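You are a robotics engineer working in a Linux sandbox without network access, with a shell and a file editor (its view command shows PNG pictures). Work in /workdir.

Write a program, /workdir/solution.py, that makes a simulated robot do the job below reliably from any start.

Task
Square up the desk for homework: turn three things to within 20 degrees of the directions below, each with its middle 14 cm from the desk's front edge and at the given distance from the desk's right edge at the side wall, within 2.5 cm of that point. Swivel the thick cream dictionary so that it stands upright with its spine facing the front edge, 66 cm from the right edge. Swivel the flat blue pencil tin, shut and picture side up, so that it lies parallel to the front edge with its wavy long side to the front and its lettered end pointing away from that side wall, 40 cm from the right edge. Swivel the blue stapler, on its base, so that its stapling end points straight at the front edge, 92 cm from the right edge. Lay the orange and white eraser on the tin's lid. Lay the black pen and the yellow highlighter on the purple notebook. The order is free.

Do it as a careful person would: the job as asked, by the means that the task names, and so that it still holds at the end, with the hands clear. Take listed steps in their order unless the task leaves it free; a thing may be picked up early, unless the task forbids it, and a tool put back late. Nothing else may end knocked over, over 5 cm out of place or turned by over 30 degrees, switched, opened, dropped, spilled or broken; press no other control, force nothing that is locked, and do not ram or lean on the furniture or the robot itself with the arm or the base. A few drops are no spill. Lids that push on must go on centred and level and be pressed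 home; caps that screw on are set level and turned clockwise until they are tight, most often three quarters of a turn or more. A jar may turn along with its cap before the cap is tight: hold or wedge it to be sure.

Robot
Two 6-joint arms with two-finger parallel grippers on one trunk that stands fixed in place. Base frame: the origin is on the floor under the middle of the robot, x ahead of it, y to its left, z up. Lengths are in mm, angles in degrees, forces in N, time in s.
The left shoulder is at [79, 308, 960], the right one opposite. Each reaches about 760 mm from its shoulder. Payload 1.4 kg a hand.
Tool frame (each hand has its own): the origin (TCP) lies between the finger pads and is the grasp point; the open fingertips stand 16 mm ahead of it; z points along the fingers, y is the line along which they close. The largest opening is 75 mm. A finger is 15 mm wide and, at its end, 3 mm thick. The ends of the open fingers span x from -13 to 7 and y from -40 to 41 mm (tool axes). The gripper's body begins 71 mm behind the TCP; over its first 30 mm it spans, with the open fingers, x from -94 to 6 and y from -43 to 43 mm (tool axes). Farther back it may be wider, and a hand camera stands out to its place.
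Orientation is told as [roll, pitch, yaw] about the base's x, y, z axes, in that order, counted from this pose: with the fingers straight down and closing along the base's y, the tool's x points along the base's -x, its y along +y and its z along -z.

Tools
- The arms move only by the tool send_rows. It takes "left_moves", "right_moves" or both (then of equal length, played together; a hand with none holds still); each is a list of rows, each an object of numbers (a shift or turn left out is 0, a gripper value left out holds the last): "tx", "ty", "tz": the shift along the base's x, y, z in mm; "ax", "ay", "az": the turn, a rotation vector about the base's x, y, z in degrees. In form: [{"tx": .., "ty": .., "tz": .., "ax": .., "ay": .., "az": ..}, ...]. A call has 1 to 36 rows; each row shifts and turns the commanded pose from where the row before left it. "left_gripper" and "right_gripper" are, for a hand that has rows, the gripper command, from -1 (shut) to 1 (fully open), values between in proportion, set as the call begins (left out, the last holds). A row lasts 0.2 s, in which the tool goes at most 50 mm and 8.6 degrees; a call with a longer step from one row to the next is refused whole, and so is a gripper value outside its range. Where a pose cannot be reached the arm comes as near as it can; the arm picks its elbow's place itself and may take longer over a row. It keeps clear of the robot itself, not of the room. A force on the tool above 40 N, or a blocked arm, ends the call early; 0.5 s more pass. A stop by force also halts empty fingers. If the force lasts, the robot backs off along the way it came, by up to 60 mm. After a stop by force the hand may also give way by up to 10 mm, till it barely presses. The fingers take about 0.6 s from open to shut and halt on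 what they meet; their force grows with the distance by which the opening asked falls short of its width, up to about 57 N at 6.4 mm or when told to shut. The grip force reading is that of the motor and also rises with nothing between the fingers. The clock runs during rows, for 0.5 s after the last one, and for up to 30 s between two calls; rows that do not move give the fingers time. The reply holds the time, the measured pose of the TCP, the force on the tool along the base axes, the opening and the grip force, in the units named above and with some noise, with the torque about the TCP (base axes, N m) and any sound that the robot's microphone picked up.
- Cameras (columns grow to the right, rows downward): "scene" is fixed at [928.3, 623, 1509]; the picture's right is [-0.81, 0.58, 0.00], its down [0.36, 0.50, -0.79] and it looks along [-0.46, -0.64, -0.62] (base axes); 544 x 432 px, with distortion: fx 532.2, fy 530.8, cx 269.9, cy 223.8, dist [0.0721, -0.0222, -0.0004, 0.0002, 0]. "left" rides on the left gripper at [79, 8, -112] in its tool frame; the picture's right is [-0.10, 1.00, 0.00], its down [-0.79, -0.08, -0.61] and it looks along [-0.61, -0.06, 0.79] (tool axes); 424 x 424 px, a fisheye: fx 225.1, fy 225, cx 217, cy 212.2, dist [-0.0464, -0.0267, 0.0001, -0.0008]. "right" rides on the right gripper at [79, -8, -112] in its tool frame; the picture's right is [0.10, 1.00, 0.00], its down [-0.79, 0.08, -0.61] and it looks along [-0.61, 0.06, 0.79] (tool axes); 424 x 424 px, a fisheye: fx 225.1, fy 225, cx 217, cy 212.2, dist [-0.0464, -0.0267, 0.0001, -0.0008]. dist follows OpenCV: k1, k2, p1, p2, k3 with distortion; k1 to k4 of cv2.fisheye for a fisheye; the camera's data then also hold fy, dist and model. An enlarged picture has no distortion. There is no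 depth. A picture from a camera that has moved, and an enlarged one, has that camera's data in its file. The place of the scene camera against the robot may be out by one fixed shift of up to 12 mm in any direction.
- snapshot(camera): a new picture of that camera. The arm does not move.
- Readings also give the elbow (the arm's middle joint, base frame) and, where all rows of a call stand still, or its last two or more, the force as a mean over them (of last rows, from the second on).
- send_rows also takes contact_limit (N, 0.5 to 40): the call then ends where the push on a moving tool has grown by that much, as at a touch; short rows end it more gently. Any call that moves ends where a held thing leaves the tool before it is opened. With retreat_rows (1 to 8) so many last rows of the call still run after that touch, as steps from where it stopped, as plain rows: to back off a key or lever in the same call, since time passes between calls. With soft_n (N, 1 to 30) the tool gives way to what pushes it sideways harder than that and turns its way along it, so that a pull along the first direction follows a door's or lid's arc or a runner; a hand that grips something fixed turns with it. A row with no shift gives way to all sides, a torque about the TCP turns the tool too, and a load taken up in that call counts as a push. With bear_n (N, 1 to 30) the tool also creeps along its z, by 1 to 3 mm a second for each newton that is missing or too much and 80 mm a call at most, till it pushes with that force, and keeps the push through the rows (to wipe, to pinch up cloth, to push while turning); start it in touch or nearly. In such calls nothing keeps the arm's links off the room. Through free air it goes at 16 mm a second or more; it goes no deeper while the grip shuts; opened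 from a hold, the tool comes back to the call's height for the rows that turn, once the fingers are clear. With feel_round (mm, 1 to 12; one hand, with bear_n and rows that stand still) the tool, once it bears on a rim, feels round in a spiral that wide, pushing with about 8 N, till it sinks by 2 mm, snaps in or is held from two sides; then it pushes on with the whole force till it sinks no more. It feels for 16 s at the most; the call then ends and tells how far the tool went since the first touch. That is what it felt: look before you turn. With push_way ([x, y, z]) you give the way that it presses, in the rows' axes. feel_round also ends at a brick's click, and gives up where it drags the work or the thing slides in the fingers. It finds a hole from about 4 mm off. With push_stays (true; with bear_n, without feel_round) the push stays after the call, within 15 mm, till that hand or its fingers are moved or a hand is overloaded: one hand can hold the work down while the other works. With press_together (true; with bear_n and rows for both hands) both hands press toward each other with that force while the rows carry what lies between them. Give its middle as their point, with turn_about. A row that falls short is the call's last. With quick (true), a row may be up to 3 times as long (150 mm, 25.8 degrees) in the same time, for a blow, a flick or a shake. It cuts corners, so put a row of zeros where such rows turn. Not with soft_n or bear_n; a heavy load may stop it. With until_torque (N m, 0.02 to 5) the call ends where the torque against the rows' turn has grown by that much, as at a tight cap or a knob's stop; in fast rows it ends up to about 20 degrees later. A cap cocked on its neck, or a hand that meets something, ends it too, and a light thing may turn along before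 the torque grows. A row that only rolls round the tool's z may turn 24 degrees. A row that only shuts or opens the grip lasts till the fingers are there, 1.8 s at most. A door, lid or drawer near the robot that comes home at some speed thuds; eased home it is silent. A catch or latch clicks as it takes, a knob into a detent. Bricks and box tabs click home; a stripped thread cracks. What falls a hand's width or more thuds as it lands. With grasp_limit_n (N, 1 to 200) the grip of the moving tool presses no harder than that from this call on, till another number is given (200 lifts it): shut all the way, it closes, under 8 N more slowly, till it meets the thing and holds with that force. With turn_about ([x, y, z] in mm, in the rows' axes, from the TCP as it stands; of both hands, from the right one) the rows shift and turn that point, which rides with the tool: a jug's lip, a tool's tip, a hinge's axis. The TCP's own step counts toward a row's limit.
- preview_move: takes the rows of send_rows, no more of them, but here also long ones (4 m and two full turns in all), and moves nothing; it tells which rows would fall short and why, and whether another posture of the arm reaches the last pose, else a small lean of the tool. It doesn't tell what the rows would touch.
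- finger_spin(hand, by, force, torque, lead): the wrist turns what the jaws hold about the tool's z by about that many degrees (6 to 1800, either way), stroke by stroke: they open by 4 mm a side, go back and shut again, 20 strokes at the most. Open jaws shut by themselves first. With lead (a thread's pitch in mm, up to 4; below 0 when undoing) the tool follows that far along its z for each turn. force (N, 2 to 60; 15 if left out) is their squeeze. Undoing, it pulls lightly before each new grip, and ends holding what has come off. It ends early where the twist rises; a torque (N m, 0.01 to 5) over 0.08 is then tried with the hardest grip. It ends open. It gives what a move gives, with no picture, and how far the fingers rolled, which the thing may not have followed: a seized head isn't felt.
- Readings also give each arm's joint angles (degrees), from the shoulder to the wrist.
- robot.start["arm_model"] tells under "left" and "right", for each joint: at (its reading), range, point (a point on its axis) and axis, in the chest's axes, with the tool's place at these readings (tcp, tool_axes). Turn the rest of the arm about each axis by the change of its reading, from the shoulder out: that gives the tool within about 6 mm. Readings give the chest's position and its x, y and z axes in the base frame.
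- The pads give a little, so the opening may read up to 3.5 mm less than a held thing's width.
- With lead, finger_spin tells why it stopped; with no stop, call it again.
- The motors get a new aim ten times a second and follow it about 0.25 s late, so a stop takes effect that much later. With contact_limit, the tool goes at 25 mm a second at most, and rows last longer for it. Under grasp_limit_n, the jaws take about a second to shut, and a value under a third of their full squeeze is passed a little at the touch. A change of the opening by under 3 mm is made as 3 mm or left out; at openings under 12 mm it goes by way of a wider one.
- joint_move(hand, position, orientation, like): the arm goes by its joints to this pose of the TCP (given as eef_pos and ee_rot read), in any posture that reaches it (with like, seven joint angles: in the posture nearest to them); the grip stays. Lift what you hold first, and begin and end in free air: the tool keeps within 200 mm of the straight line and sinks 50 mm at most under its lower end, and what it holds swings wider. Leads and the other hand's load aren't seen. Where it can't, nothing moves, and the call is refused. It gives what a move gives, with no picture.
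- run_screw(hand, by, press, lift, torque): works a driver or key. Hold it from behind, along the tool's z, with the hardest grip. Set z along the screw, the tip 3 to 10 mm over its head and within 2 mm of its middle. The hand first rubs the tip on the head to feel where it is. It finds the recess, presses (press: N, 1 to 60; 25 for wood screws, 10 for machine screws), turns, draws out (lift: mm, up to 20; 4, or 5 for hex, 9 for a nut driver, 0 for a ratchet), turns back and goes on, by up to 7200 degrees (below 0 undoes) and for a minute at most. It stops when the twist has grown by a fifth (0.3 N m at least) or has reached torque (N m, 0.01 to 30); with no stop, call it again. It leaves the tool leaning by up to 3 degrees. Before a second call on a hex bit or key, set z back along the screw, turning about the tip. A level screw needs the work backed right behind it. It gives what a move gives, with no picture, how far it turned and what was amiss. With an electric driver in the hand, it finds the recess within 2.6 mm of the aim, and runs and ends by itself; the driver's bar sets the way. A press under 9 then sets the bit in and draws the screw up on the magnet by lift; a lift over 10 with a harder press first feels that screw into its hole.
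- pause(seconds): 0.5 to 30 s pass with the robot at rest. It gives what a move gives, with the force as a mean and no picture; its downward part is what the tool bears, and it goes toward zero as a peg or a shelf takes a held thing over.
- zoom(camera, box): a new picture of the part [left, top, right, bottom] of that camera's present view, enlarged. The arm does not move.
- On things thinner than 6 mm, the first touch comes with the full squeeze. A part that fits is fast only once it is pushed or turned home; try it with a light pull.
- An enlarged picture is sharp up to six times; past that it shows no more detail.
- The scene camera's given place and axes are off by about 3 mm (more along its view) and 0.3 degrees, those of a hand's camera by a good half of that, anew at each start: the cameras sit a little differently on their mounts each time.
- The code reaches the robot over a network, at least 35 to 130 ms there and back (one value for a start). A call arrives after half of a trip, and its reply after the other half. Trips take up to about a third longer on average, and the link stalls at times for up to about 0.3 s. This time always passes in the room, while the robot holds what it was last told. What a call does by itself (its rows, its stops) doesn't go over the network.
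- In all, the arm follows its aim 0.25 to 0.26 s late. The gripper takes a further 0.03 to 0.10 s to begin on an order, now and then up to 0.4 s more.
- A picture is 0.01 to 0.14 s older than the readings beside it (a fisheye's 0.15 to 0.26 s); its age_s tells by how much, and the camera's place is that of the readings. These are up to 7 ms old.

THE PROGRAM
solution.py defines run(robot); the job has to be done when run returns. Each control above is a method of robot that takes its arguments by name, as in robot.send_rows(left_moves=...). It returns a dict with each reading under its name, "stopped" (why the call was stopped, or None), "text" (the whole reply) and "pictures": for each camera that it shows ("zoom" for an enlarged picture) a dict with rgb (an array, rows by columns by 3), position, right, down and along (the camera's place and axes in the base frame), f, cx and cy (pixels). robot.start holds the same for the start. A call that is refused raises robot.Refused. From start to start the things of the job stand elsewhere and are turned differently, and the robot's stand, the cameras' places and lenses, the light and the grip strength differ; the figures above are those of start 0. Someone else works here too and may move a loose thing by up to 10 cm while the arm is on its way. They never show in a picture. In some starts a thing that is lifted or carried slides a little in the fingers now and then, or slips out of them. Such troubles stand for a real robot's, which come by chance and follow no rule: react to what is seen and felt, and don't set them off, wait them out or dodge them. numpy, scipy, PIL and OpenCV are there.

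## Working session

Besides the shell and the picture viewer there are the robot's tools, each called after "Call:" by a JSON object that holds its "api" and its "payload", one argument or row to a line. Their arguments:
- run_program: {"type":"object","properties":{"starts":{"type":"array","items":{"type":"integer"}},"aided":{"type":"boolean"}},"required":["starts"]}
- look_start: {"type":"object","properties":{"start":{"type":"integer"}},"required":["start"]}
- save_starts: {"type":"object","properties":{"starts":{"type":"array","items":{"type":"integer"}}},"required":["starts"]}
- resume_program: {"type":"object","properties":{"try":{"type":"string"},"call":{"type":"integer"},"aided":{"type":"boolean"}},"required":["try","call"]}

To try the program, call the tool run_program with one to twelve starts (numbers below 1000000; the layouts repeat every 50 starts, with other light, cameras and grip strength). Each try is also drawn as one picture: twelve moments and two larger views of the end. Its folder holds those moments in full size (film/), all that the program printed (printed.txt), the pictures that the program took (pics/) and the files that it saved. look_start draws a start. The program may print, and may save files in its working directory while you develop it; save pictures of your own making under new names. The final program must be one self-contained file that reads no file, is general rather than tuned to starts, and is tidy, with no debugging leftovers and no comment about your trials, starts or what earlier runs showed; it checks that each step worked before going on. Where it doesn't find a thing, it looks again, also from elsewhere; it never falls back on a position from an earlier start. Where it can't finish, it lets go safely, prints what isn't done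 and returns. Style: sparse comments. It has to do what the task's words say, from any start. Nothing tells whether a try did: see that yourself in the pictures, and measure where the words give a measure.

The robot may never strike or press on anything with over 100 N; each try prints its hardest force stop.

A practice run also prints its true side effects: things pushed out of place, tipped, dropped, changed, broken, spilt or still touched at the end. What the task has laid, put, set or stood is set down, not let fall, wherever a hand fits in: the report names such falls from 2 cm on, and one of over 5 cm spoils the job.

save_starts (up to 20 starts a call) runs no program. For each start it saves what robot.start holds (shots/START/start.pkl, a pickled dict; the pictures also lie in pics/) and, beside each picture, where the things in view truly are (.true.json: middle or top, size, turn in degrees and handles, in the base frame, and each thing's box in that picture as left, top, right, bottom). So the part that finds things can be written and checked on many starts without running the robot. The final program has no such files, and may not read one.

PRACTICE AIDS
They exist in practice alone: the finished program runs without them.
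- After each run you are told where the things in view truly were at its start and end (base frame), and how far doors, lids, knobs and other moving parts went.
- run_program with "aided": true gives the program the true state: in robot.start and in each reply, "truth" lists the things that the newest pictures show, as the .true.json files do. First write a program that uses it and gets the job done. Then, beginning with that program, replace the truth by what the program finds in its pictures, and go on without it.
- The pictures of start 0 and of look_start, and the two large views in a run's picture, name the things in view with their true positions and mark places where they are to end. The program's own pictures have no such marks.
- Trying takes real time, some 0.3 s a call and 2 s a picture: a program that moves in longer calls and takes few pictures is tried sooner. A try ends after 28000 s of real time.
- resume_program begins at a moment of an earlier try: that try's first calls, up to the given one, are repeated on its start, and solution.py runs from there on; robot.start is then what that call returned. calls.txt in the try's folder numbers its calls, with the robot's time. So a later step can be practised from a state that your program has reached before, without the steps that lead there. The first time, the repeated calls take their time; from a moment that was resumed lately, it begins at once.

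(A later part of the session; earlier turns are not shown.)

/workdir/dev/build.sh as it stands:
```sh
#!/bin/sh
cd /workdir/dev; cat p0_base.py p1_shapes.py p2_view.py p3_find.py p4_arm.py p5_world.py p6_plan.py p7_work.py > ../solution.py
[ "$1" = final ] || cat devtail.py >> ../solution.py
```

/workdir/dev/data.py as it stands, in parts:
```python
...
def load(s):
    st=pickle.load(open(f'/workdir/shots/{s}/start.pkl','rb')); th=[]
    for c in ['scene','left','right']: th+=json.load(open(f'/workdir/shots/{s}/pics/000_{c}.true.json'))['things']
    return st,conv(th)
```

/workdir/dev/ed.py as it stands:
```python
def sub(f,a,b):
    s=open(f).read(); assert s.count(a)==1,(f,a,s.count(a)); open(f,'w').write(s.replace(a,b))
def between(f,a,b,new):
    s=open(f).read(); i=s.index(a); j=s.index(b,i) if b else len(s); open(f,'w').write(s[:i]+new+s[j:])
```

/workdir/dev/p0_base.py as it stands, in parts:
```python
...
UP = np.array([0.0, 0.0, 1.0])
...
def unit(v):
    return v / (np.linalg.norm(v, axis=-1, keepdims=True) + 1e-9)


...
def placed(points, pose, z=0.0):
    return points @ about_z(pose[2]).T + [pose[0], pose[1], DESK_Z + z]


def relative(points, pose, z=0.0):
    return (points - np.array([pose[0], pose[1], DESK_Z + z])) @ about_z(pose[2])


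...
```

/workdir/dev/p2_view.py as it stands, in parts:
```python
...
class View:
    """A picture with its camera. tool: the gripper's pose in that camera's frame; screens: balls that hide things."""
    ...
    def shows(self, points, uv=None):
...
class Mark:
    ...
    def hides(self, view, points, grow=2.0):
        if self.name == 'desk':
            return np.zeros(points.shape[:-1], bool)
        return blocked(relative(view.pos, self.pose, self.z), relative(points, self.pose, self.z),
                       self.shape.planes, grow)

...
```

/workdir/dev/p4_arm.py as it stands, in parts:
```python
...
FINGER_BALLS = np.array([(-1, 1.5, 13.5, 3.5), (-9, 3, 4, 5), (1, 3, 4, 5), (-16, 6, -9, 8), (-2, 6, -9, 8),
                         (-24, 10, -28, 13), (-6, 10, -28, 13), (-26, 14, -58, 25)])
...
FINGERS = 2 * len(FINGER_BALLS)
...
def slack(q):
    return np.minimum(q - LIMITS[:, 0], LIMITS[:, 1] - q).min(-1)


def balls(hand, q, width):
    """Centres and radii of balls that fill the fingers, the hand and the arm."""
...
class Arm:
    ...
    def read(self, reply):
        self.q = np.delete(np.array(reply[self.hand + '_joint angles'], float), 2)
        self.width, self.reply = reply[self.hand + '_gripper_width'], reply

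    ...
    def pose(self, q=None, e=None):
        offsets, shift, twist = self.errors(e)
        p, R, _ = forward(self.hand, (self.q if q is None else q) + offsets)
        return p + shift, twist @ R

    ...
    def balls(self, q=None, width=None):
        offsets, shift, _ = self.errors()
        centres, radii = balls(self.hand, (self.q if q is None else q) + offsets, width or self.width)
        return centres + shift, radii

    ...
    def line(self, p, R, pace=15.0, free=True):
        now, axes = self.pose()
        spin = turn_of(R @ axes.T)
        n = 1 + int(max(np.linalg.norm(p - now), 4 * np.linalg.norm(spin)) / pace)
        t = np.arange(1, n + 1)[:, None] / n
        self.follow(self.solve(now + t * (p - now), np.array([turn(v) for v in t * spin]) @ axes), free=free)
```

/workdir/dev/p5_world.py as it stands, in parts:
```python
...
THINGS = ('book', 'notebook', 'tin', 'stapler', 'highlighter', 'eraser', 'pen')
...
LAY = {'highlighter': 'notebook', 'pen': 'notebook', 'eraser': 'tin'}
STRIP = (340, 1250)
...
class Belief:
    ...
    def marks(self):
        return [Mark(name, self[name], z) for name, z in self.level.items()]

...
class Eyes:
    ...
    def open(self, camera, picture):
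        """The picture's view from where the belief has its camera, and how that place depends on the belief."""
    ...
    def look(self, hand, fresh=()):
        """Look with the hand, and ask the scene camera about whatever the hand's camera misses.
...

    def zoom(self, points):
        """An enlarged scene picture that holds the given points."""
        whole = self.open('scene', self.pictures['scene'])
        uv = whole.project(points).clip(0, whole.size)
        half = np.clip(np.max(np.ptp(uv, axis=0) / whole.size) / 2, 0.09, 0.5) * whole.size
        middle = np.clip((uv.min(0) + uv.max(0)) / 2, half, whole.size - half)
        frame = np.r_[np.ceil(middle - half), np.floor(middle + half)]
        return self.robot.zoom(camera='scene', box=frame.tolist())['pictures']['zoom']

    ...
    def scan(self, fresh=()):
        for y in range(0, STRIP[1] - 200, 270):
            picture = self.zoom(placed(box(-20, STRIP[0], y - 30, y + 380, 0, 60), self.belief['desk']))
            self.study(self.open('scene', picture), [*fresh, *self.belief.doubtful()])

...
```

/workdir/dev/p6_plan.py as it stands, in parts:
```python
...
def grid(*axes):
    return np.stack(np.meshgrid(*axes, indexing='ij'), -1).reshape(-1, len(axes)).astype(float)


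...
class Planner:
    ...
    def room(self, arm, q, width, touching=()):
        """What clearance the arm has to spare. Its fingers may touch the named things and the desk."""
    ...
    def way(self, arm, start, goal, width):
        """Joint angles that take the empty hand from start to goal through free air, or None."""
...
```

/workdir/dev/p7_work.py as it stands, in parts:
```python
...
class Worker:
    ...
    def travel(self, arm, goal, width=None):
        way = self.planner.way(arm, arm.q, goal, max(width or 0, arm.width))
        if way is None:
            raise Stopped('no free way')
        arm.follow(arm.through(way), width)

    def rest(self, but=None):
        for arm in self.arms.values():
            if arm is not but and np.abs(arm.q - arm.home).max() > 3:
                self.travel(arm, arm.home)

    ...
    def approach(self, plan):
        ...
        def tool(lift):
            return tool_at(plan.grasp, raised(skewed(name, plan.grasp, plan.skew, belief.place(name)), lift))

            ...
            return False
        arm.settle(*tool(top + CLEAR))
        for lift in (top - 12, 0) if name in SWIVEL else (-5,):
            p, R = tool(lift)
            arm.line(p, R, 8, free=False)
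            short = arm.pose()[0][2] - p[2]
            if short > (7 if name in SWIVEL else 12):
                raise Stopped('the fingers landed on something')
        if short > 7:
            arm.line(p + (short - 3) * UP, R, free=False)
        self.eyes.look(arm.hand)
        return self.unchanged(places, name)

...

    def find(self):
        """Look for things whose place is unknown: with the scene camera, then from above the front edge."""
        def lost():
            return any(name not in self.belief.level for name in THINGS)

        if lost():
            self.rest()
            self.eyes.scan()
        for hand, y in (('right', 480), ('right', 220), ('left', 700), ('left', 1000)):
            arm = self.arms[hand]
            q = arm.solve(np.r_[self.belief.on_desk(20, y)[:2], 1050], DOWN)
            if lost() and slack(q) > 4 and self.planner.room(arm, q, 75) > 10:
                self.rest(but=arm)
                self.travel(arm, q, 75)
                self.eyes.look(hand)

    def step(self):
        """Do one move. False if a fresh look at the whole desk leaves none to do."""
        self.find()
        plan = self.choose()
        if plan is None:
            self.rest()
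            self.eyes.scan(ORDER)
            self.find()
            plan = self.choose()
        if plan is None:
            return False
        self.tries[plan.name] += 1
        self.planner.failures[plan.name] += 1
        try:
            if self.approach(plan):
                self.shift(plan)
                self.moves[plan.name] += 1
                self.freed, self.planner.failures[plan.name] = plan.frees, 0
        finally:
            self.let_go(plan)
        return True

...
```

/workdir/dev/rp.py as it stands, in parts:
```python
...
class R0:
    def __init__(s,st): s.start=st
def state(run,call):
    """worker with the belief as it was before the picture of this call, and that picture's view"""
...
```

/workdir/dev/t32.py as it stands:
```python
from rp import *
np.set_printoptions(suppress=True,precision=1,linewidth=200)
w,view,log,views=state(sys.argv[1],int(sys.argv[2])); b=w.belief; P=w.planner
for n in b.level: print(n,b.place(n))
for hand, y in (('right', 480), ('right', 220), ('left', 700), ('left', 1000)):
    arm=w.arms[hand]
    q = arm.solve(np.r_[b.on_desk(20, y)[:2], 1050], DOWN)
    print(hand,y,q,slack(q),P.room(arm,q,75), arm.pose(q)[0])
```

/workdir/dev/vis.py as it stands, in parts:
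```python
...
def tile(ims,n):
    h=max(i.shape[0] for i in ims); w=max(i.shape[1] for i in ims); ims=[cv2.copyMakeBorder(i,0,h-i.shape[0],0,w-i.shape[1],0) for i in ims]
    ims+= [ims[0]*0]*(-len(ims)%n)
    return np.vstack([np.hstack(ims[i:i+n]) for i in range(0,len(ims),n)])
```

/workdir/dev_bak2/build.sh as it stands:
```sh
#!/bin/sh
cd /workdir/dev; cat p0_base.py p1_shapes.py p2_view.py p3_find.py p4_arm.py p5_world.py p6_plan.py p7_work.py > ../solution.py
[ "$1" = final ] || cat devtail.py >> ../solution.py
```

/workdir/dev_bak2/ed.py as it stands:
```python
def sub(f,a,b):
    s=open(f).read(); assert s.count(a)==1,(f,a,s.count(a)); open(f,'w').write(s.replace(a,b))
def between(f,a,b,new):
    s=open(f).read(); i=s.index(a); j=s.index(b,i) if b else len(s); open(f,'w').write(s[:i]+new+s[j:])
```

View /workdir/runs/026_start30/film.png

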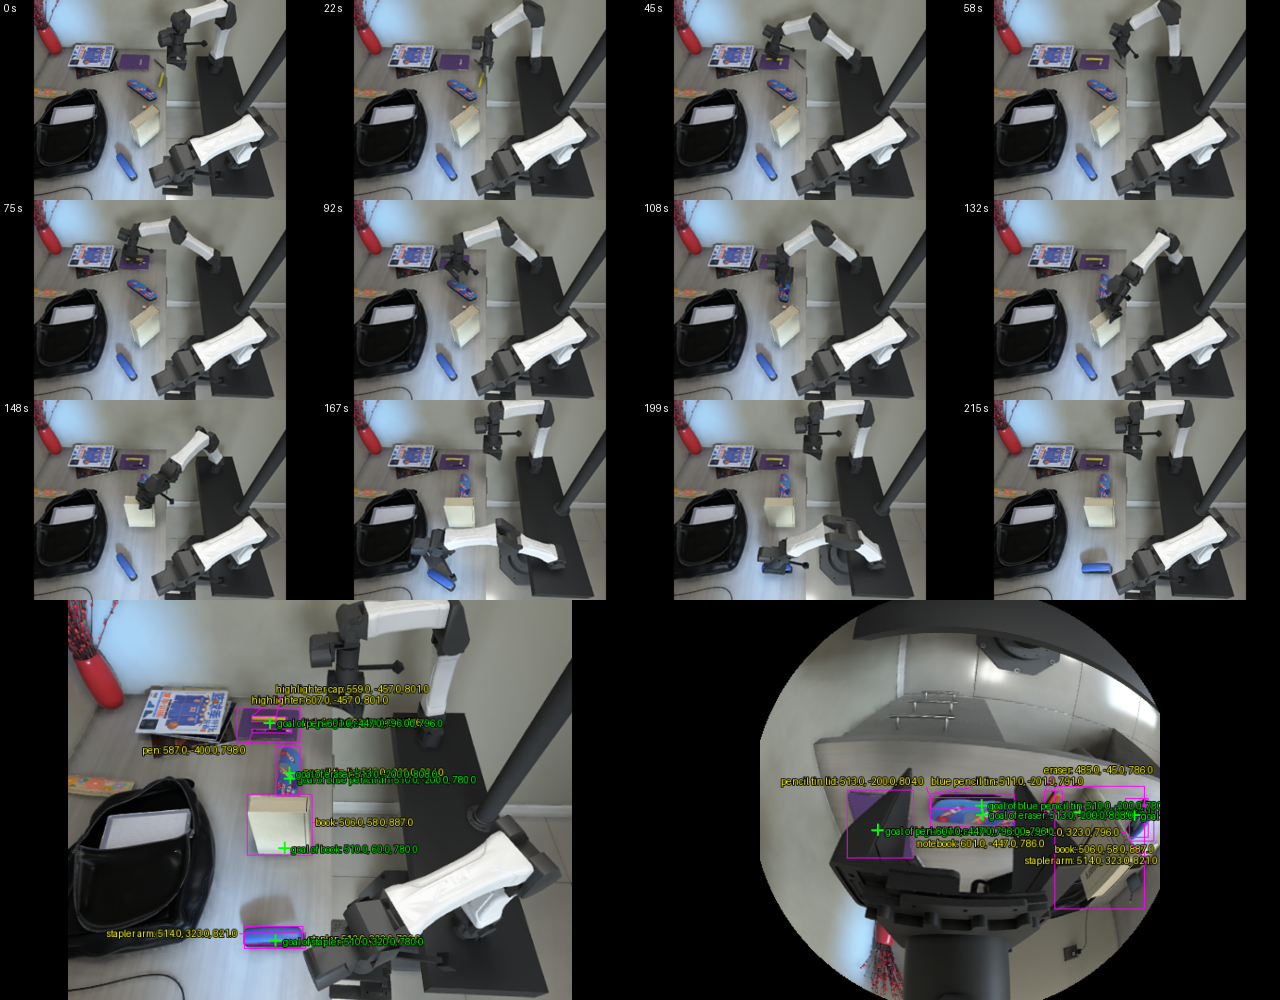

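```bash
cd /workdir/dev && sed -i 's/    def __init__(s,st): s.start=st/    Refused=KeyError\n    def __init__(s,st): s.start=st/' rp.py && OMP_NUM_THREADS=1 python t32.py ../runs/026_start30 12; grep -n "look" ../runs/026_start30/trace.txt | cut -c1-190 | sed -n '1,12p;30,52p'; cat p1_shapes.py
```

```text
desk [ 371.  -606.3    0.1    0. ]
book [470.  130.9  45.2   0. ]
notebook [ 600.7 -444.8   -0.9    0. ]
tin [ 528.6 -188.   320.3    0. ]
stapler [563.8 306.5 310.2   0. ]
highlighter [ 404.3 -280.4   79.7    0. ]
pen [ 426.5 -438.7  128.8    0. ]
right 480 [ 25.5  43.2  27.  109.3  89.3  25. ] -21.344862701011905 148.24201226456015 [ 388.8 -126.9 1050. ]
right 220 [-12.5  29.9  49.7  99.9  89.3 -13.1] -11.90891138802482 132.90673701234672 [ 390.5 -386.3 1050. ]
left 700 [ 28.4  43.5  27.  109.6  92.3  29.4] -21.639326980675804 52.03286801796129 [ 374.2  102.1 1050. ]
left 1000 [-14.2  32.   46.9 101.2  92.3 -13.2] -13.200731747937269 173.71716009574067 [ 388.9  393.7 1050. ]
1:1   look scene des:0.83/48 boo:0.94/98 not:0.99/47 tin:0.98/40 sta:1.00/35 hig:0.98/19 pen:0.98/16 LOST ['eraser'] 
2:2   look scene des:0.91/63 not:0.99/195 tin:0.99/66 hig:0.97/70 pen:0.73/68 LOST ['eraser'] [564.  302.9 310.3   0. ] 
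3:3   look scene des:1.00/107 boo:0.88/116 not:0.99/71 tin:0.99/138 hig:0.98/63 pen:0.97/22 LOST ['eraser'] [564.1 303.3 310.3   0. ] 
4:4   look scene des:1.00/73 boo:0.85/258 tin:0.99/20 sta*:0.93/61 LOST ['eraser'] [563.9 302.7 310.5   0. ] 
5:5   look scene des:0.96/35 boo:0.85/126 sta*:0.91/93 LOST ['eraser'] [563.7 303.1 310.1   0. ] 
6:5   look right des:0.99/97 boo:0.90/109 not:0.92/19 tin:0.97/54 sta*:0.81/8 hig:0.95/32 pen:0.94/23 LOST ['eraser'] [563.9 305.3 310.    0. ] dz 248.8
7:5   look left des:0.98/94 boo:0.98/85 not:0.94/21 tin:0.96/18 sta*:0.91/24 hig:0.97/9 LOST ['eraser'] [565.  307.4 310.2   0. ] dz 216.8
10:8   look scene des:0.94/80 not:0.99/195 tin:0.99/66 hig:0.97/70 pen:0.71/68 LOST ['eraser'] 
11:9   look scene des:1.00/107 boo:0.89/116 not:0.99/71 tin:0.99/138 hig:0.98/64 pen:0.96/22 LOST ['eraser'] 
12:10   look scene des:0.95/90 boo:0.87/258 tin:0.99/20 sta:0.93/62 LOST ['eraser'] 
13:11   look scene des:0.94/44 boo:0.86/127 sta:0.91/93 LOST ['eraser'] 
16:13   look right des:0.87/67 boo:0.93/23 not:0.98/8 tin:0.94/59 hig*:0.98/63 pen:0.76/8 LOST ['eraser'] [ 404.6 -280.8   79.8    0. ] dz 87.9
67:55   look right des:0.96/59 not:0.94/42 tin*:0.98/122 pen:0.74/7 LOST ['eraser'] [ 528.2 -187.3  320.2    0. ] dz 103.9
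69:57   look right not:0.91/27 tin*:0.98/135 LOST ['eraser'] [ 528.1 -187.3  320.2    0. ] dz 51.5
74:62   look right not:0.87/23 tin:0.97/142 LOST ['eraser'] dz 19.3
81:68   look right des:0.94/44 not:0.96/30 tin*:0.98/113 hig:0.98/9 pen:0.92/11 LOST ['eraser'] [ 510.3 -207.4  -89.4    0. ] dz 97.3
83:70   look scene des:0.95/81 not:0.98/195 tin:0.98/73 hig:0.99/87 pen:0.81/81 LOST ['eraser'] 
84:71   look scene des:0.99/108 boo:0.90/113 not:1.00/71 tin:0.98/125 pen:0.78/41 LOST ['eraser'] 
85:72   look scene des:0.96/88 boo:0.87/258 tin:0.99/22 sta:0.93/61 LOST ['eraser'] 
86:73   look scene des:0.93/44 boo:0.88/126 sta:0.91/93 LOST ['eraser'] 
89:75   look right des:0.99/32 boo*:0.81/107 sta:0.59/8 LOST ['eraser'] [471.5 131.3  45.1   0. ] dz 284.7
91:77   look right des:0.84/32 boo*:0.85/122 LOST ['eraser'] [472.1 130.8  44.7   0. ] dz 234.9
95:81   look right des:0.85/34 boo:0.97/110 LOST ['eraser'] dz 183.2
110:92   look right boo*:0.79/145 not:0.94/11 tin:0.99/18 sta:0.96/30 LOST ['eraser'] [505.7  49.2   1.8   0. ] dz 281.6
112:94   look scene des:0.92/82 not:0.98/195 tin:0.98/72 hig:0.99/87 pen:0.78/81 LOST ['eraser'] 
113:95   look scene des:1.00/107 boo:0.75/232 not:0.99/71 tin:0.99/98 pen:0.74/35 LOST ['eraser'] 
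114:96   look scene des:0.96/88 boo:0.78/255 sta:0.94/61 LOST ['eraser'] 
115:97   look scene des:0.89/44 boo:0.92/43 sta:0.92/93 LOST ['eraser'] 
118:99   look left des:0.98/47 boo:0.93/88 sta*:0.94/71 LOST ['eraser'] [565.4 305.1 309.7   0. ] dz 132.4
121:101   look left des:0.98/30 boo:0.99/84 sta*:0.84/98 LOST ['eraser'] [581.3 362.4 328.3   0. ] dz 85.3
124:104   look left des:0.97/49 boo:0.93/88 sta*:0.92/78 LOST ['eraser'] [582.5 364.8 329.5   0. ] dz 125.9
126:106   look scene des:0.92/82 not:0.98/195 tin:0.99/73 hig:0.99/87 pen:0.77/81 LOST ['eraser'] 
127:107   look scene des:1.00/107 boo:0.78/231 not:0.99/71 tin:0.99/98 pen:0.75/35 LOST ['eraser'] 
128:108   look scene des:0.96/89 boo:0.78/255 sta:0.98/8 LOST ['eraser'] 
129:109   look scene des:0.89/45 boo:0.96/44 sta:0.85/98 LOST ['eraser'] 


# ---------------------------------------------------------------- what things look like
# Each shape has its middle at the origin, its length along x and its foot at z = 0.
# The dictionary's spine, the tin's lettering and the stapler's mouth are at -x.
# The eraser is centred on its orange sleeve, with room for the bare end on either side.

TIN_LID = [(-115, -12), (-112, -20), (-105, -26), (-98, -28.5), (-87, -30), (-76, -30), (-64, -27.3), (-53, -26.7),
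           (-42, -28), (-18, -34), (-10, -34), (15, -31.3), (51, -32.5), (71, -30.5), (86, -27.3), (93, -23.5),
           (103, -11), (112, 4), (115, 14), (112.5, 23), (106, 29.5), (99, 32), (76, 34), (-82, 34), (-92, 30.7),
           (-98, 26.5), (-106, 13.5), (-113, -3)]
COVER = [(-105, -71), (-102, -74), (102, -74), (105, -71), (105, 71), (102, 74), (-102, 74), (-105, 71)]
SOLE = [(x * a, y * b) for x, y in ((75, 10), (72, 16), (66, 19)) for a in (-1, 1) for b in (-1, 1)]
# Sections of the stapler's arched blue shell: x, half width, height of the middle, half thickness.
SHELL = np.array([(-69, 7.3, 50.4, 3), (-62.7, 14.6, 50.4, 5.4), (-35, 16.6, 51.2, 7), (0, 16.9, 48.4, 7.1),
                  (35, 16.7, 42, 6.9), (65.2, 16, 35.2, 5.5), (70.2, 10.2, 34.3, 5)])
PROFILE = [(0.5, -1), (1.02, -0.5), (0.93, 0.85), (0.3, 1)]


def shell(sections):
    return np.array([(x, side * w * a, z + h * b) for x, w, z, h in sections for a, b in PROFILE for side in (-1, 1)])


class Shape:
    def __init__(self, cue, size, skin, level, solid=True, ends=360, unbent=None):
        self.cue, self.size, self.skin, self.level, self.solid, self.ends = cue, size, skin, level, solid, ends
        self.body = box(-size[0] / 2, size[0] / 2, -size[1] / 2, size[1] / 2, 0, size[2])
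        self.planes = faces(self.body)
        self.unbent = skin if unbent is None else unbent

    def contour(self, eye, step):
        """Points and directions (anticlockwise from above) of the coloured part's rim, as seen from eye."""
        ring = self.skin
        if self.solid:
            shadow = (self.unbent[:, :2] - eye[:2]) / np.maximum(eye[2] - self.unbent[:, 2:], 1.0)
            ring = ring[cv2.convexHull(shadow.astype(np.float32), returnPoints=False)[:, 0]]
        return along_edges(ring, np.roll(ring, -1, 0), step)


class SleeveShape(Shape):
    def contour(self, eye, step):
        starts, ends = self.skin.copy(), np.roll(self.skin, -1, 0)
        near = (starts[:, 1] == ends[:, 1]) & (eye[1] / starts[:, 1] > 1)
        starts[near, 2] = ends[near, 2] = 1.5
        return along_edges(starts, ends, step * 0.6)


class BookShape(Shape):
    def contour(self, eye, step):
        low, top = self.skin, self.skin + UP * self.size[2]
        side = np.roll(low, -1, 0) - low
        seen = np.einsum('ij,ij->i', np.cross(side, UP), eye - low) > 0
        rim = seen | (eye[2] > top[0, 2])
        upright = seen != np.roll(seen, 1)
        upright |= seen & (np.abs(low[:, 1]) > 25)
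        starts = np.r_[low[seen], top[rim], low[upright]]
        ends = np.r_[(low + side)[seen], (top + side)[rim], top[upright]]
        return along_edges(starts, ends, step * 1.5)


class DeskShape(Shape):
    def contour(self, eye, step):
        return along_edges(np.array([[0.0, 1300, 0]]), np.zeros((1, 3)), step * 1.5)


SHAPES = {
    'desk': DeskShape('any', (1, 1, 1), np.zeros((1, 3)), 0),
    'book': BookShape('any', (150, 52, 215),
                      flat([(-69.5, -26), (75, -26), (75, 26), (-69.5, 26), (-74.5, 10), (-74.5, -10)], 0), 215),
    'notebook': Shape('purple', (210, 152, 13), flat(COVER, 13), 13, solid=False, ends=180),
    'tin': Shape('blue', (230, 68, 25), flat(TIN_LID, 23), 24, solid=False),
    'stapler': Shape('blue', (150, 38, 59), shell(SHELL), 44, unbent=shell(SHELL * [1, 1, 0, 1] + [0, 0, 46, 0])),
    'sole': Shape('dark', (150, 38, 8), np.r_[flat(SOLE, 0), flat(SOLE, 7)], 7),
    'highlighter': Shape('yellow', (120, 17, 17), rod(60, 8.5, 8), 9, ends=180),
    'eraser': SleeveShape('orange', (84, 22, 12), flat([(-18, -11), (18, -11), (18, 11), (-18, 11)], 12), 9, ends=180),
    'pen': Shape('dark', (142, 11, 10), rod(58, 5, 12), 5, ends=180),
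}

# The gripper in its tool frame. A finger is given outward from its pad.
FINGER = np.array([(-4, 0, 17), (3, 0, 17), (-4, 4, 17), (3, 4, 17), (7, 0, 0), (2, 0, -58), (2, 31, -58),
                   (-50, 0, -70), (-50, 38, -70), (-20, 0, 0)], float)
PALM = box(-94, 3, -66, 66, -200, -60)


def gripper_planes(width):
    return [faces((FINGER + [0, width / 2, 0]) * [1, side, 1]) for side in (-1, 1)] + [faces(PALM)]
```

```bash
cd /workdir/dev && cat > t33.py <<'E'
from rp import *
run=sys.argv[1]
log,views=pickle.load(open(run+'/log.pkl','rb'))
ims=[]
for c in sys.argv[2:]:
    if c in('left','right','scene'): im=log[0][2]['pictures'][c]['rgb']
    else:
        n,kw,r=log[int(c)]; im=r['pictures']['zoom' if n=='zoom' else kw['camera']]['rgb']
    ims.append(cv2.resize(im[...,::-1],(424,424)))
cv2.imwrite('../v/m.png',tile(ims,3))
E
python t33.py ../runs/026_start30 right 3 13 55 68 92
```

```text
(no output)
```

View /workdir/v/m.png

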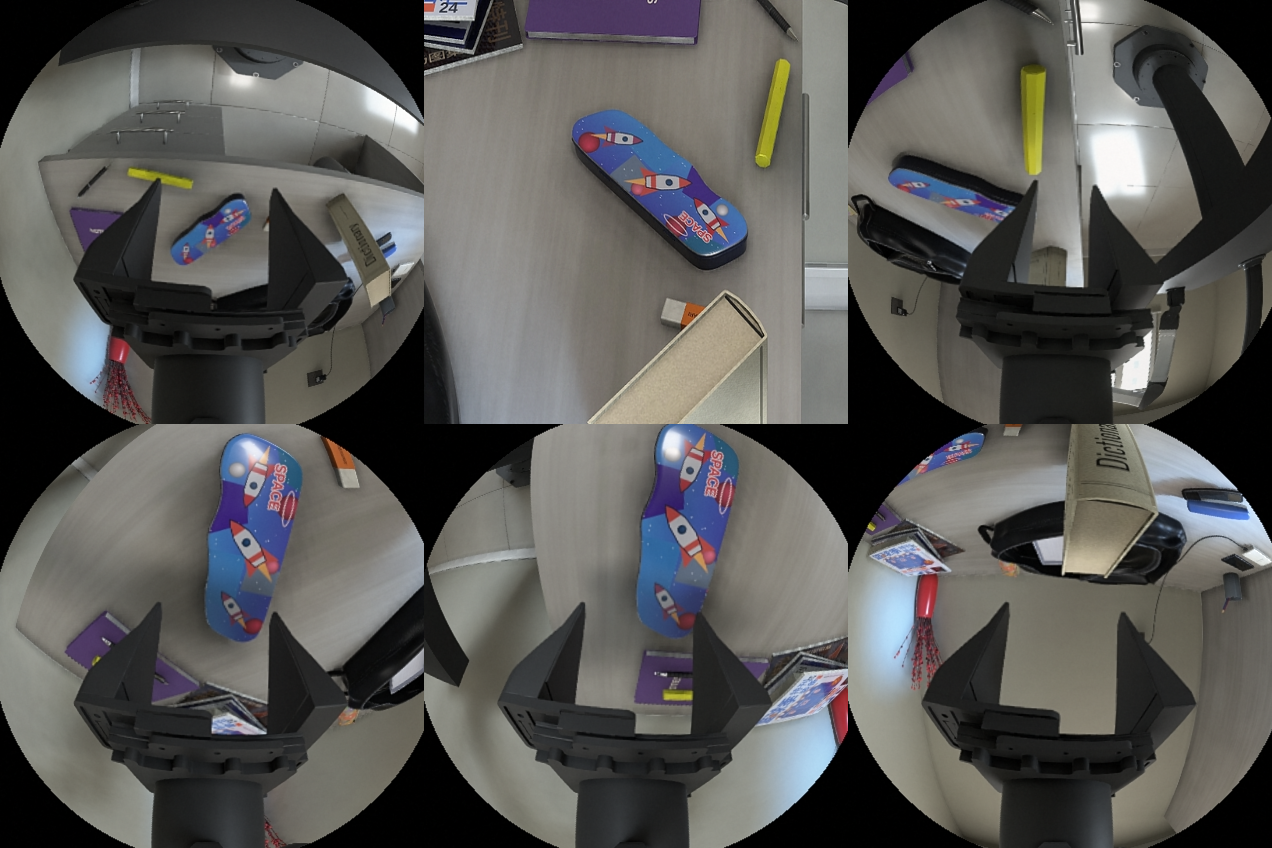

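```bash
cd /workdir/dev && cp -r /workdir/dev /workdir/dev_bak4 && cat > /tmp/e.py <<'E'
import sys; sys.path.insert(0,'/workdir/dev')
from ed import *
s=open('p7_work.py').read()
a=s.index('    def find(self):'); b=s.index('    def step(self):')
s=s[:a]+'''    def lookouts(self, spots):
        """Free poses of the arms, each with the spots that the hand's camera sees well from there."""
        for hand, arm in self.arms.items():
            q = arm.home + self.planner.rng.uniform(-1, 1, (1500, 6)) * [65, 50, 50, 50, 25, 70]
            q = q[(slack(q) > 8) & (self.planner.room(arm, q, 75) > 40)]
            for angles in q[arm.pose(q)[1][:, 2, 2] < -0.6][:150]:
                yield arm, angles, self.eyes.would_see(hand, angles, spots)

    def find(self):
        """Look for things whose place is unknown: with the scene camera, then with the hands where it is blind."""
        def lost():
            return any(name not in self.belief.level for name in THINGS)

        if lost():
            self.rest()
            self.eyes.scan()
        if not lost():
            return
        spots = placed(grid(np.arange(10, STRIP[0], 25), np.arange(10, STRIP[1], 25), [6]), self.belief['desk'])
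        worth = np.where(self.eyes.unhidden(self.eyes.open('scene', self.eyes.pictures['scene']), spots, 25), 0.05, 1)
        lookouts = list(self.lookouts(spots))
        for _ in range(5):
            if lookouts and lost():
                arm, q, shown = lookouts.pop(np.argmax([worth @ shown for _, _, shown in lookouts]))
                worth[shown] *= 0.05
                self.rest(but=arm)
                if self.planner.way(arm, arm.q, q, 75) is not None:
                    self.travel(arm, q, 75)
                    self.eyes.look(arm.hand)

'''+s[b:]
open('p7_work.py','w').write(s)
sub('p5_world.py','''    def zoom(self, points):''','''    def unhidden(self, view, points, margin):
        return view.shows(points) & ~np.any([m.hides(view, points, margin) for m in self.belief.marks()], axis=0)

    def would_see(self, hand, q, points):
        """Which points the hand's camera has near and well below it at these joint angles."""
        view, (p, R) = View(self.pictures[hand], self.gain[hand], self.mount[hand]), self.arms[hand].pose(q)
        view.R = R @ view.tool[1].T
        view.pos = p - view.R @ view.tool[0]
        rays = points - view.pos
        good = (np.linalg.norm(rays, axis=1) < 400) & (unit(rays) @ UP < -0.65) & (unit(rays) @ view.R[:, 2] > 0.7)
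        return good & self.unhidden(view, points, 10)

    def zoom(self, points):''')
E
python /tmp/e.py && cat vis.py | head -20 && cat > t32.py <<'E'
from rp import *
import time
np.set_printoptions(suppress=True,precision=1,linewidth=200)
w,view,log,views=state(sys.argv[1],int(sys.argv[2])); b=w.belief; P=w.planner
t=time.time()
spots = placed(grid(np.arange(10, STRIP[0], 25), np.arange(10, STRIP[1], 25), [6]), b['desk'])
worth = np.where(w.eyes.unhidden(w.eyes.open('scene', w.eyes.pictures['scene']), spots, 25), 0.05, 1)
L=list(w.lookouts(spots)); print(len(L),time.time()-t)
def show(v):
    for row in v.reshape(14,-1)[::-1]: print(''.join(row[::-1]))
lab=np.where(worth==1,'#','.')
show(lab)
for k in range(5):
    arm,q,shown=L.pop(np.argmax([worth@s for _,_,s in L])); print(arm.hand,q,arm.pose(q)[0],worth@shown,shown.sum(),P.way(arm,arm.home,q,75) is not None)
    worth[shown]*=0.05; lab=np.where(shown&np.isin(lab,['#','.']),str(k),lab)
show(lab)
E
OMP_NUM_THREADS=1 python t32.py ../runs/026_start30 12;OMP_NUM_THREADS=1 python t32.py ../runs/026_start30 130
```

```text
exec(''.join(open(f'/workdir/dev/{n}.py').read() for n in ('p0_base','p1_shapes','p2_view','p3_find','p4_arm','p5_world','p6_plan','p7_work')))
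import pickle,kin0
from data import *
np.set_printoptions(suppress=True,linewidth=200,precision=1)
def draw(view,marks,k=2,mask=False):
    im=np.clip(255*(view.rgb/255)**.75,0,255).astype(np.uint8)[:,:,::-1]; im=cv2.resize(im,None,fx=k,fy=k,interpolation=cv2.INTER_CUBIC)
    for m in marks:
        e=m.measure(view,marks,4)
        if e is None: continue
        uv=view.project(placed(e[0],m.pose,m.z))
        for a,b,w in zip(uv,e[1],e[3]):
            good=w>.5 and np.linalg.norm(a-b)<1.5
            cv2.circle(im,tuple(int(round(v)) for v in (a+.5)*k-.5),1,(0,255,0) if good else (0,0,255),-1)
    return im
def truthmarks(T):
    T={k:v.copy() for k,v in T.items()}
    off={'highlighter':(5.5,0),'pen':(-4,1.0),'notebook':(0,-3.5),'tin':(0,1.0),'eraser':(-11,0)}
    for k,o in off.items():
        if k in T: T[k][:2]+=(about_z(T[k][2])@[*o,0])[:2]
    return [Mark(k,v) for k,v in T.items()]
300 1.3298444747924805
########...............................##########.
########........#...................#..##########.
########.......###................####.##########.
########......####......#........################.
########.....######...####.......################.
########...######..########.....#################.
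########..######..##########...##################.
########.######..############.########.##########.
########..####..#####################..##########.
########...##....###################...###########
########..........#################........#######
########.####......#####################.#########
##############......##############################
###############......########......###############
left [-32.5  41.   57.1  73.4  71.3   6.5] [457.1 478.6 952.6] 86.44999999999999 114 True
right [-20.4  33.1  66.9  79.2  73.5  61.4] [ 462.9 -364.2  972.9] 53.9 71 True
right [29.3  8.7 97.2 53.  88.3 -1.5] [ 371.  -127.9  969.6] 41.855000000000004 60 True
right [-19.8  35.5  56.6  75.   97.5  65.9] [ 496.9 -442.1  981.8] 29.055 51 True
left [-14.5  39.4  71.4  41.2 108.5 -39. ] [535.7 498.7 918.6] 25.2325 80 True
########...............................##########.
#####44#........#...................#111#########.
#44440000......###................##1111#######3#.
440000000000..####......#........####111#######3#.
4400000000004######...####.......#####11#######33.
444000000004#####..########.....#####111#######333
44440000004####0..##########22.#####1111#######333
4444000000####00.##########222######1111#######133
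00000000000#000.#########2222######11111#######133
00000000000000...#######2222######11111111111#1133
0000000000000.....######22222####11111111111##113#
000000000000#......#####222222##22#1111111###11133
0000000000####......###22222222222######1###333333
###0000########......#222222222222.11###1#13333333
300 1.2264630794525146
########................................#########.
########...............................##########.
########..................#######......##########.
########....####........#########......##########.
########...#####......###########......##########.
########...#####......###########......##########.
########...#####......###########################.
########...#####......###########################.
########...#####......###########################.
########...#####......###########################.
########...#####......###################.........
########.#######......###########.................
##############........###.........................
###############..................................#
left [-32.5  41.   57.1  73.4  71.3   6.5] [455.9 479.2 950.2] 86.3 111 True
right [15.2 50.5 46.  68.1 85.8 53.8] [ 541.6 -127.1  918.8] 55.3 80 True
left [ 19.8  23.2  91.7  63.1 112.8  -9.6] [397.7 246.  924.7] 30.990000000000002 103 True
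right [-20.4  33.1  66.9  79.2  73.5  61.4] [ 462.8 -365.1  970. ] 26.1125 90 True
left [-14.5  39.4  71.4  41.2 108.5 -39. ] [534.5 500.3 916.6] 19.97625 77 True
########..................111.111.......#########.
########................11111111111.3333#########.
##444444...............11111111111113333#########.
440000000000####........1111111111133333#########.
400000000000###22.....##1111111111333333#########.
440000000000##222222..###111111113333333#########.
444000000000##22222222###1111##########3#########.
444400000000##2222222.###1111##########3#######3#.
000000000000##222222..####111##########3#######3#.
000000000000##22222...#####11##########333333333#.
000000000000##2222....#######1111111133333333333..
000000000000##222.....###########.33333333333333..
00000000002222222222222222........33333333........
##00000##22222222222222222.........33333333......#
```

```bash
cd /workdir/dev && cat fault.py; sed -i 's/        for _ in range(5):\n            if lookouts/X/' p7_work.py; python - <<'E'
from ed import *
sub('p7_work.py','''        for _ in range(5):
            if lookouts and lost():''','''        for _ in range(8):
            if lookouts and lost():''')
E
awk '/PLAN eraser/{p=1} /PLAN book|PLAN stapler/{p=0} p' ../runs/026_start37/trace.txt | sed 's/  */ /g' | cut -c1-170
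```

```text
# ---- fault injection (development only)
_w=None; _dropped=set(); _shaken=set(); _rng=np.random.default_rng(5)
_init=Worker.__init__
def _i(s,robot):
    global _w,_rng
    _init(s,robot); _w=s; _dropped.clear(); _shaken.clear(); _rng=np.random.default_rng(int(abs(robot.start['left_eef_pos'][0])*10))
Worker.__init__=_i
_ga=Spy.__getattr__
def _g(s,name):
    call=_ga(s,name)
    def c(**kw):
        held=_w.belief.held if _w else None
        key=[k for k in kw if k.endswith('_moves')]
        if name=='send_rows' and held and held not in _dropped and len(kw[key[0]])>7 and any(abs(r['tx'])+abs(r['ty'])>3 for r in kw[key[0]]):
            _dropped.add(held); k=key[0]; rows=kw[k]; n=int(len(rows)*_rng.uniform(0.2,0.9)); T('INJECT drop',held,n,len(rows))
            r=call(**{k:rows[:n]})
            if held in LAY:
                call(**{k:[{'tx':0}]*4,k.replace('moves','gripper'):0.1})
                call(**{k:[{'tz':20}]*1})
                r=call(**{k:[{'tx':0}]*7,k.replace('moves','gripper'):-1})
            return {**r,'stopped':'injected loss'}
        return call(**kw)
    return c
Spy.__getattr__=_g
_ch=Worker.choose
def _c(s):
    p=_ch(s); b=s.belief
    if p is not None and p.name=='book' and np.abs(p.arm.q-p.arm.home).max()>3: return p
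    if p is None: return p
    name='notebook' if p.name=='pen' and 'notebook' not in _shaken else p.name
    if name in _shaken or name in LAY: return p
    _shaken.add(name); true=b.place(name)
    for _ in range(60):
        a=_rng.uniform(0,6.28); d=_rng.uniform(40,100); pl=true+[d*np.cos(a),d*np.sin(a),_rng.normal(0,6),0]
        if s.planner.clear(name,pl[None])[0]>12 and relative(spread(SHAPES[name].body,pl),b['desk'])[...,0].min()>0:
            b.move(name,pl); q=_ch(s)
            if q is not None and q.name==p.name: T('INJECT moved',name,true,'believed',pl); return q
            b.move(name,true)
    return p
Worker.choose=_c
61 PLAN eraser right lean 15 tip [0. 0. 0.] skew 0.0 cost 0.3 [383.6 -13.6 106.9 0. ] -> [ 513.2 -196. 89.8 25. ]
63 move r 24 err [ 0.5 -0.9 -0.7] dq [-0.2 -0.2 0.5 -0.5 -0.1 -0.2] F [ 1. 0. -0.] w 41.0 
64 look right des:0.98/39 boo:0.92/97 tin:0.96/13 sta:0.70/14 era*:0.92/29 [383.6 -13.5 106.8 0. ] dz 82.5
65 move r 4 err [1.5 1.4 2.8] dq [ 0.1 -0.4 0. -0.3 0.2 0.1] F [-4. -3. -0.] w 41.0 
66 look right des:0.95/46 boo:0.93/98 tin:0.97/10 sta:0.61/10 era*:0.94/34 [383.7 -13.8 106.7 0. ] dz 41.9
67 move r 1 err [ 0.3 -0.1 0.6] dq [-0.2 0.1 -0.3 0.3 -0.3 -0.1] F [-4. -3. 0.] w 41.0 
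68 move r 4 err [-0.5 0.3 6.7] dq [ 0.1 -0.6 -0.6 1.3 0.2 0.1] F [1. 1. 6.] w 40.8 
69 look right des:1.00/43 boo:0.94/77 sta:0.77/10 era:0.80/36 dz 17.5
70 grip (0, 25) 31.4 21.6
71 grip (41.0,) 41.2 0.0
72 move r 3 err [0.4 0.3 0.1] dq [-0. 0.2 -0.3 0.3 0. -0. ] F [-0. 0. -2.] w 41.4 
73 move r 3 err [ 0.3 -1.4 -0.3] dq [-0.1 0.2 -0.3 0.4 0.1 -0.1] F [ 6. 4. -1.] w 41.4 
74 look right des:0.96/39 boo:0.97/70 tin:0.98/12 sta:0.81/16 era*:0.94/29 [383.6 -13.9 106.9 0. ] dz 84.4
74 PLAN eraser right lean 15 tip [0. 0. 0.] skew 0.0 cost 0.3 [383.6 -13.9 106.9 0. ] -> [ 514.4 -194.7 89.3 25. ]
75 move r 1 err [ 2.1 0.7 -0.2] dq [-0.1 -0.1 0.2 -0.6 0. -0.2] F [-3. -2. 0.] w 41.4 
76 look right des:0.97/38 boo:0.96/75 tin:0.98/14 sta:0.81/16 era*:0.92/29 [383.7 -13.7 106.8 0. ] dz 84.3
77 move r 4 err [-1.6 0.3 0.9] dq [ 0.2 -0.3 0.3 -0.1 -0. 0.3] F [-4. -3. 1.] w 41.4 
78 look right des:0.98/45 boo:0.94/93 tin:0.98/9 sta:0.63/11 era*:0.93/34 [383.7 -13.7 106.8 0. ] dz 40.1
79 move r 4 err [-0.8 -0.4 6.5] dq [ 0.1 -0.9 -0. 0.9 0.2 -0.1] F [-1. -1. 6.] w 41.2 
80 look right des:0.98/43 boo:0.94/79 sta:0.69/10 era:0.79/35 dz 17.3
81 grip (0, 25) 35.0 20.9
82 grip (41.0,) 40.8 0.1
83 move r 3 err [-0.9 -0.2 -0.5] dq [0.1 0. 0. 0.1 0.1 0. ] F [-0. 0. -2.] w 41.0 
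84 move r 3 err [-0.2 -1.6 -1.5] dq [-0.2 0.2 0.1 0.1 -0.1 -0.1] F [ 3. 2. -1.] w 41.0 
85 look right des:0.97/38 boo:0.96/72 tin:0.99/10 sta:0.81/16 era*:0.94/29 [383.9 -13.6 106.9 0. ] dz 83.0
85 PLAN eraser right lean 25 tip [0. 0. 0.] skew 0.0 cost 1.0 [383.9 -13.6 106.9 0. ] -> [ 514.6 -194.3 89.3 25. ]
86 move r 3 err [-0. 0.6 0.3] dq [ 0.2 -0.2 0.2 -0.4 0.3 0. ] F [3. 3. 0.] w 41.0 
87 look right des:0.96/36 boo:0.82/109 tin:0.99/6 sta:0.79/25 era*:0.93/29 [384. -13.5 106.8 0. ] dz 83.3
88 move r 4 err [-0.1 1.7 0.9] dq [ 0.2 -0.1 -0.1 -0.1 0.1 0.1] F [-3. -4. 0.] w 41.0 
89 look right des:0.99/41 boo:0.84/103 sta:0.74/6 era*:0.90/31 [384.3 -13.2 106.8 0. ] dz 39.1
90 move r 1 err [-2.6 -2. -2.7] dq [-0.1 0.3 0.1 0.5 -0.2 -0.2] F [1. 0. 0.] w 41.0 
91 move r 1 err [3.4 2.4 1.7] dq [ 0.1 0.2 -0.8 0. 0.3 0.3] F [ 2. 1. -1.] w 41.0 
92 move r 1 err [ 0.2 -1.3 -0.7] dq [-0.2 -0.2 0.5 -0.4 -0.1 -0.2] F [ 5. 2. -1.] w 41.0 
93 move r 4 err [-0.9 0.3 7. ] dq [ 0.1 -1.1 0.2 0.5 -0. -0. ] F [-3. -2. 6.] w 40.8 
94 move r 1 err [ 1.1 -0.1 6. ] dq [-0.1 -0.7 -0.3 0.7 -0. -0. ] F [-5. -3. 1.] w 41.0 
95 look right des:0.98/38 boo:0.87/86 era:0.62/31 dz 20.2
96 TRUTH eraser [384. -35. 786. -73.] -> [389. -34. 786. -73.]
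96 grip (0, 25) 21.2 21.2
97 TRUTH eraser [389. -34. 786. -73.] -> [387. -35. 821. -73.]
97 move r 4 err [-0.4 -0.3 -1.1] dq [-0. 0.1 0.1 -0. -0. -0.2] F [-0. 1. -2.] w 21.2 
98 TRUTH eraser [387. -35. 821. -73.] -> [ 513. -215. 826. -90.]
98 move r 17 err [0.6 0.2 1.8] dq [ 0.1 0.3 -1. 0.9 0.1 -0.2] F [-6. 0. -1.] w 21.2 
99 look right des:1.00/45 boo:0.98/13 tin*:0.96/118 [ 515.3 -194.9 -90.4 0. ] dz 57.2
100 TRUTH eraser [ 513. -215. 826. -90.] -> [ 513. -216. 811. -91.]
100 move r 5 err [-0.8 0.3 6.2] dq [ 0.1 -0.6 -0.4 1. 0.1 0.2] F [3. 0. 5.] w 21.2 
101 TRUTH tin [ 512. -208. 791. -91.] -> [ 508. -207. 791. -91.]
101 TRUTH eraser [ 513. -216. 811. -91.] -> [ 509. -215. 811. -91.]
101 grip (41.0,) 41.2 0.0
102 move r 3 err [ 0.7 -0.4 -0.4] dq [-0.1 0.1 -0. -0.2 -0.1 -0. ] F [ 1. -0. -2.] w 41.2 
103 move r 3 err [-1.3 -0.9 -0.5] dq [-0.1 -0.3 0.6 -0.2 0. -0.1] F [6. 1. 0.] w 41.2 
104 look right des:0.99/47 boo:0.97/20 tin:0.95/113 era*:0.93/29 [ 513.5 -192.6 88.7 25. ] dz 108.6
```

```bash
cd /workdir/dev && python - <<'E'
from ed import *
sub('p7_work.py','''        if short > 7:
            arm.line(p + (short - 3) * UP, R, free=False)
''','''        # A fingertip beyond the desk's edge must not hang below the top as it closes.
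        tips = relative(arm.balls()[0][:FINGERS:len(FINGER_BALLS)], belief['desk'])
        overhang = name in LAY and tips[:, 0].min() < 3
        if overhang or short > 7:
            arm.line(p + (short + (2 if overhang else -3)) * UP, R, free=False)
''')
E
sh build.sh; cd ..; python -c "import solution"
```

```text
(no output)
```

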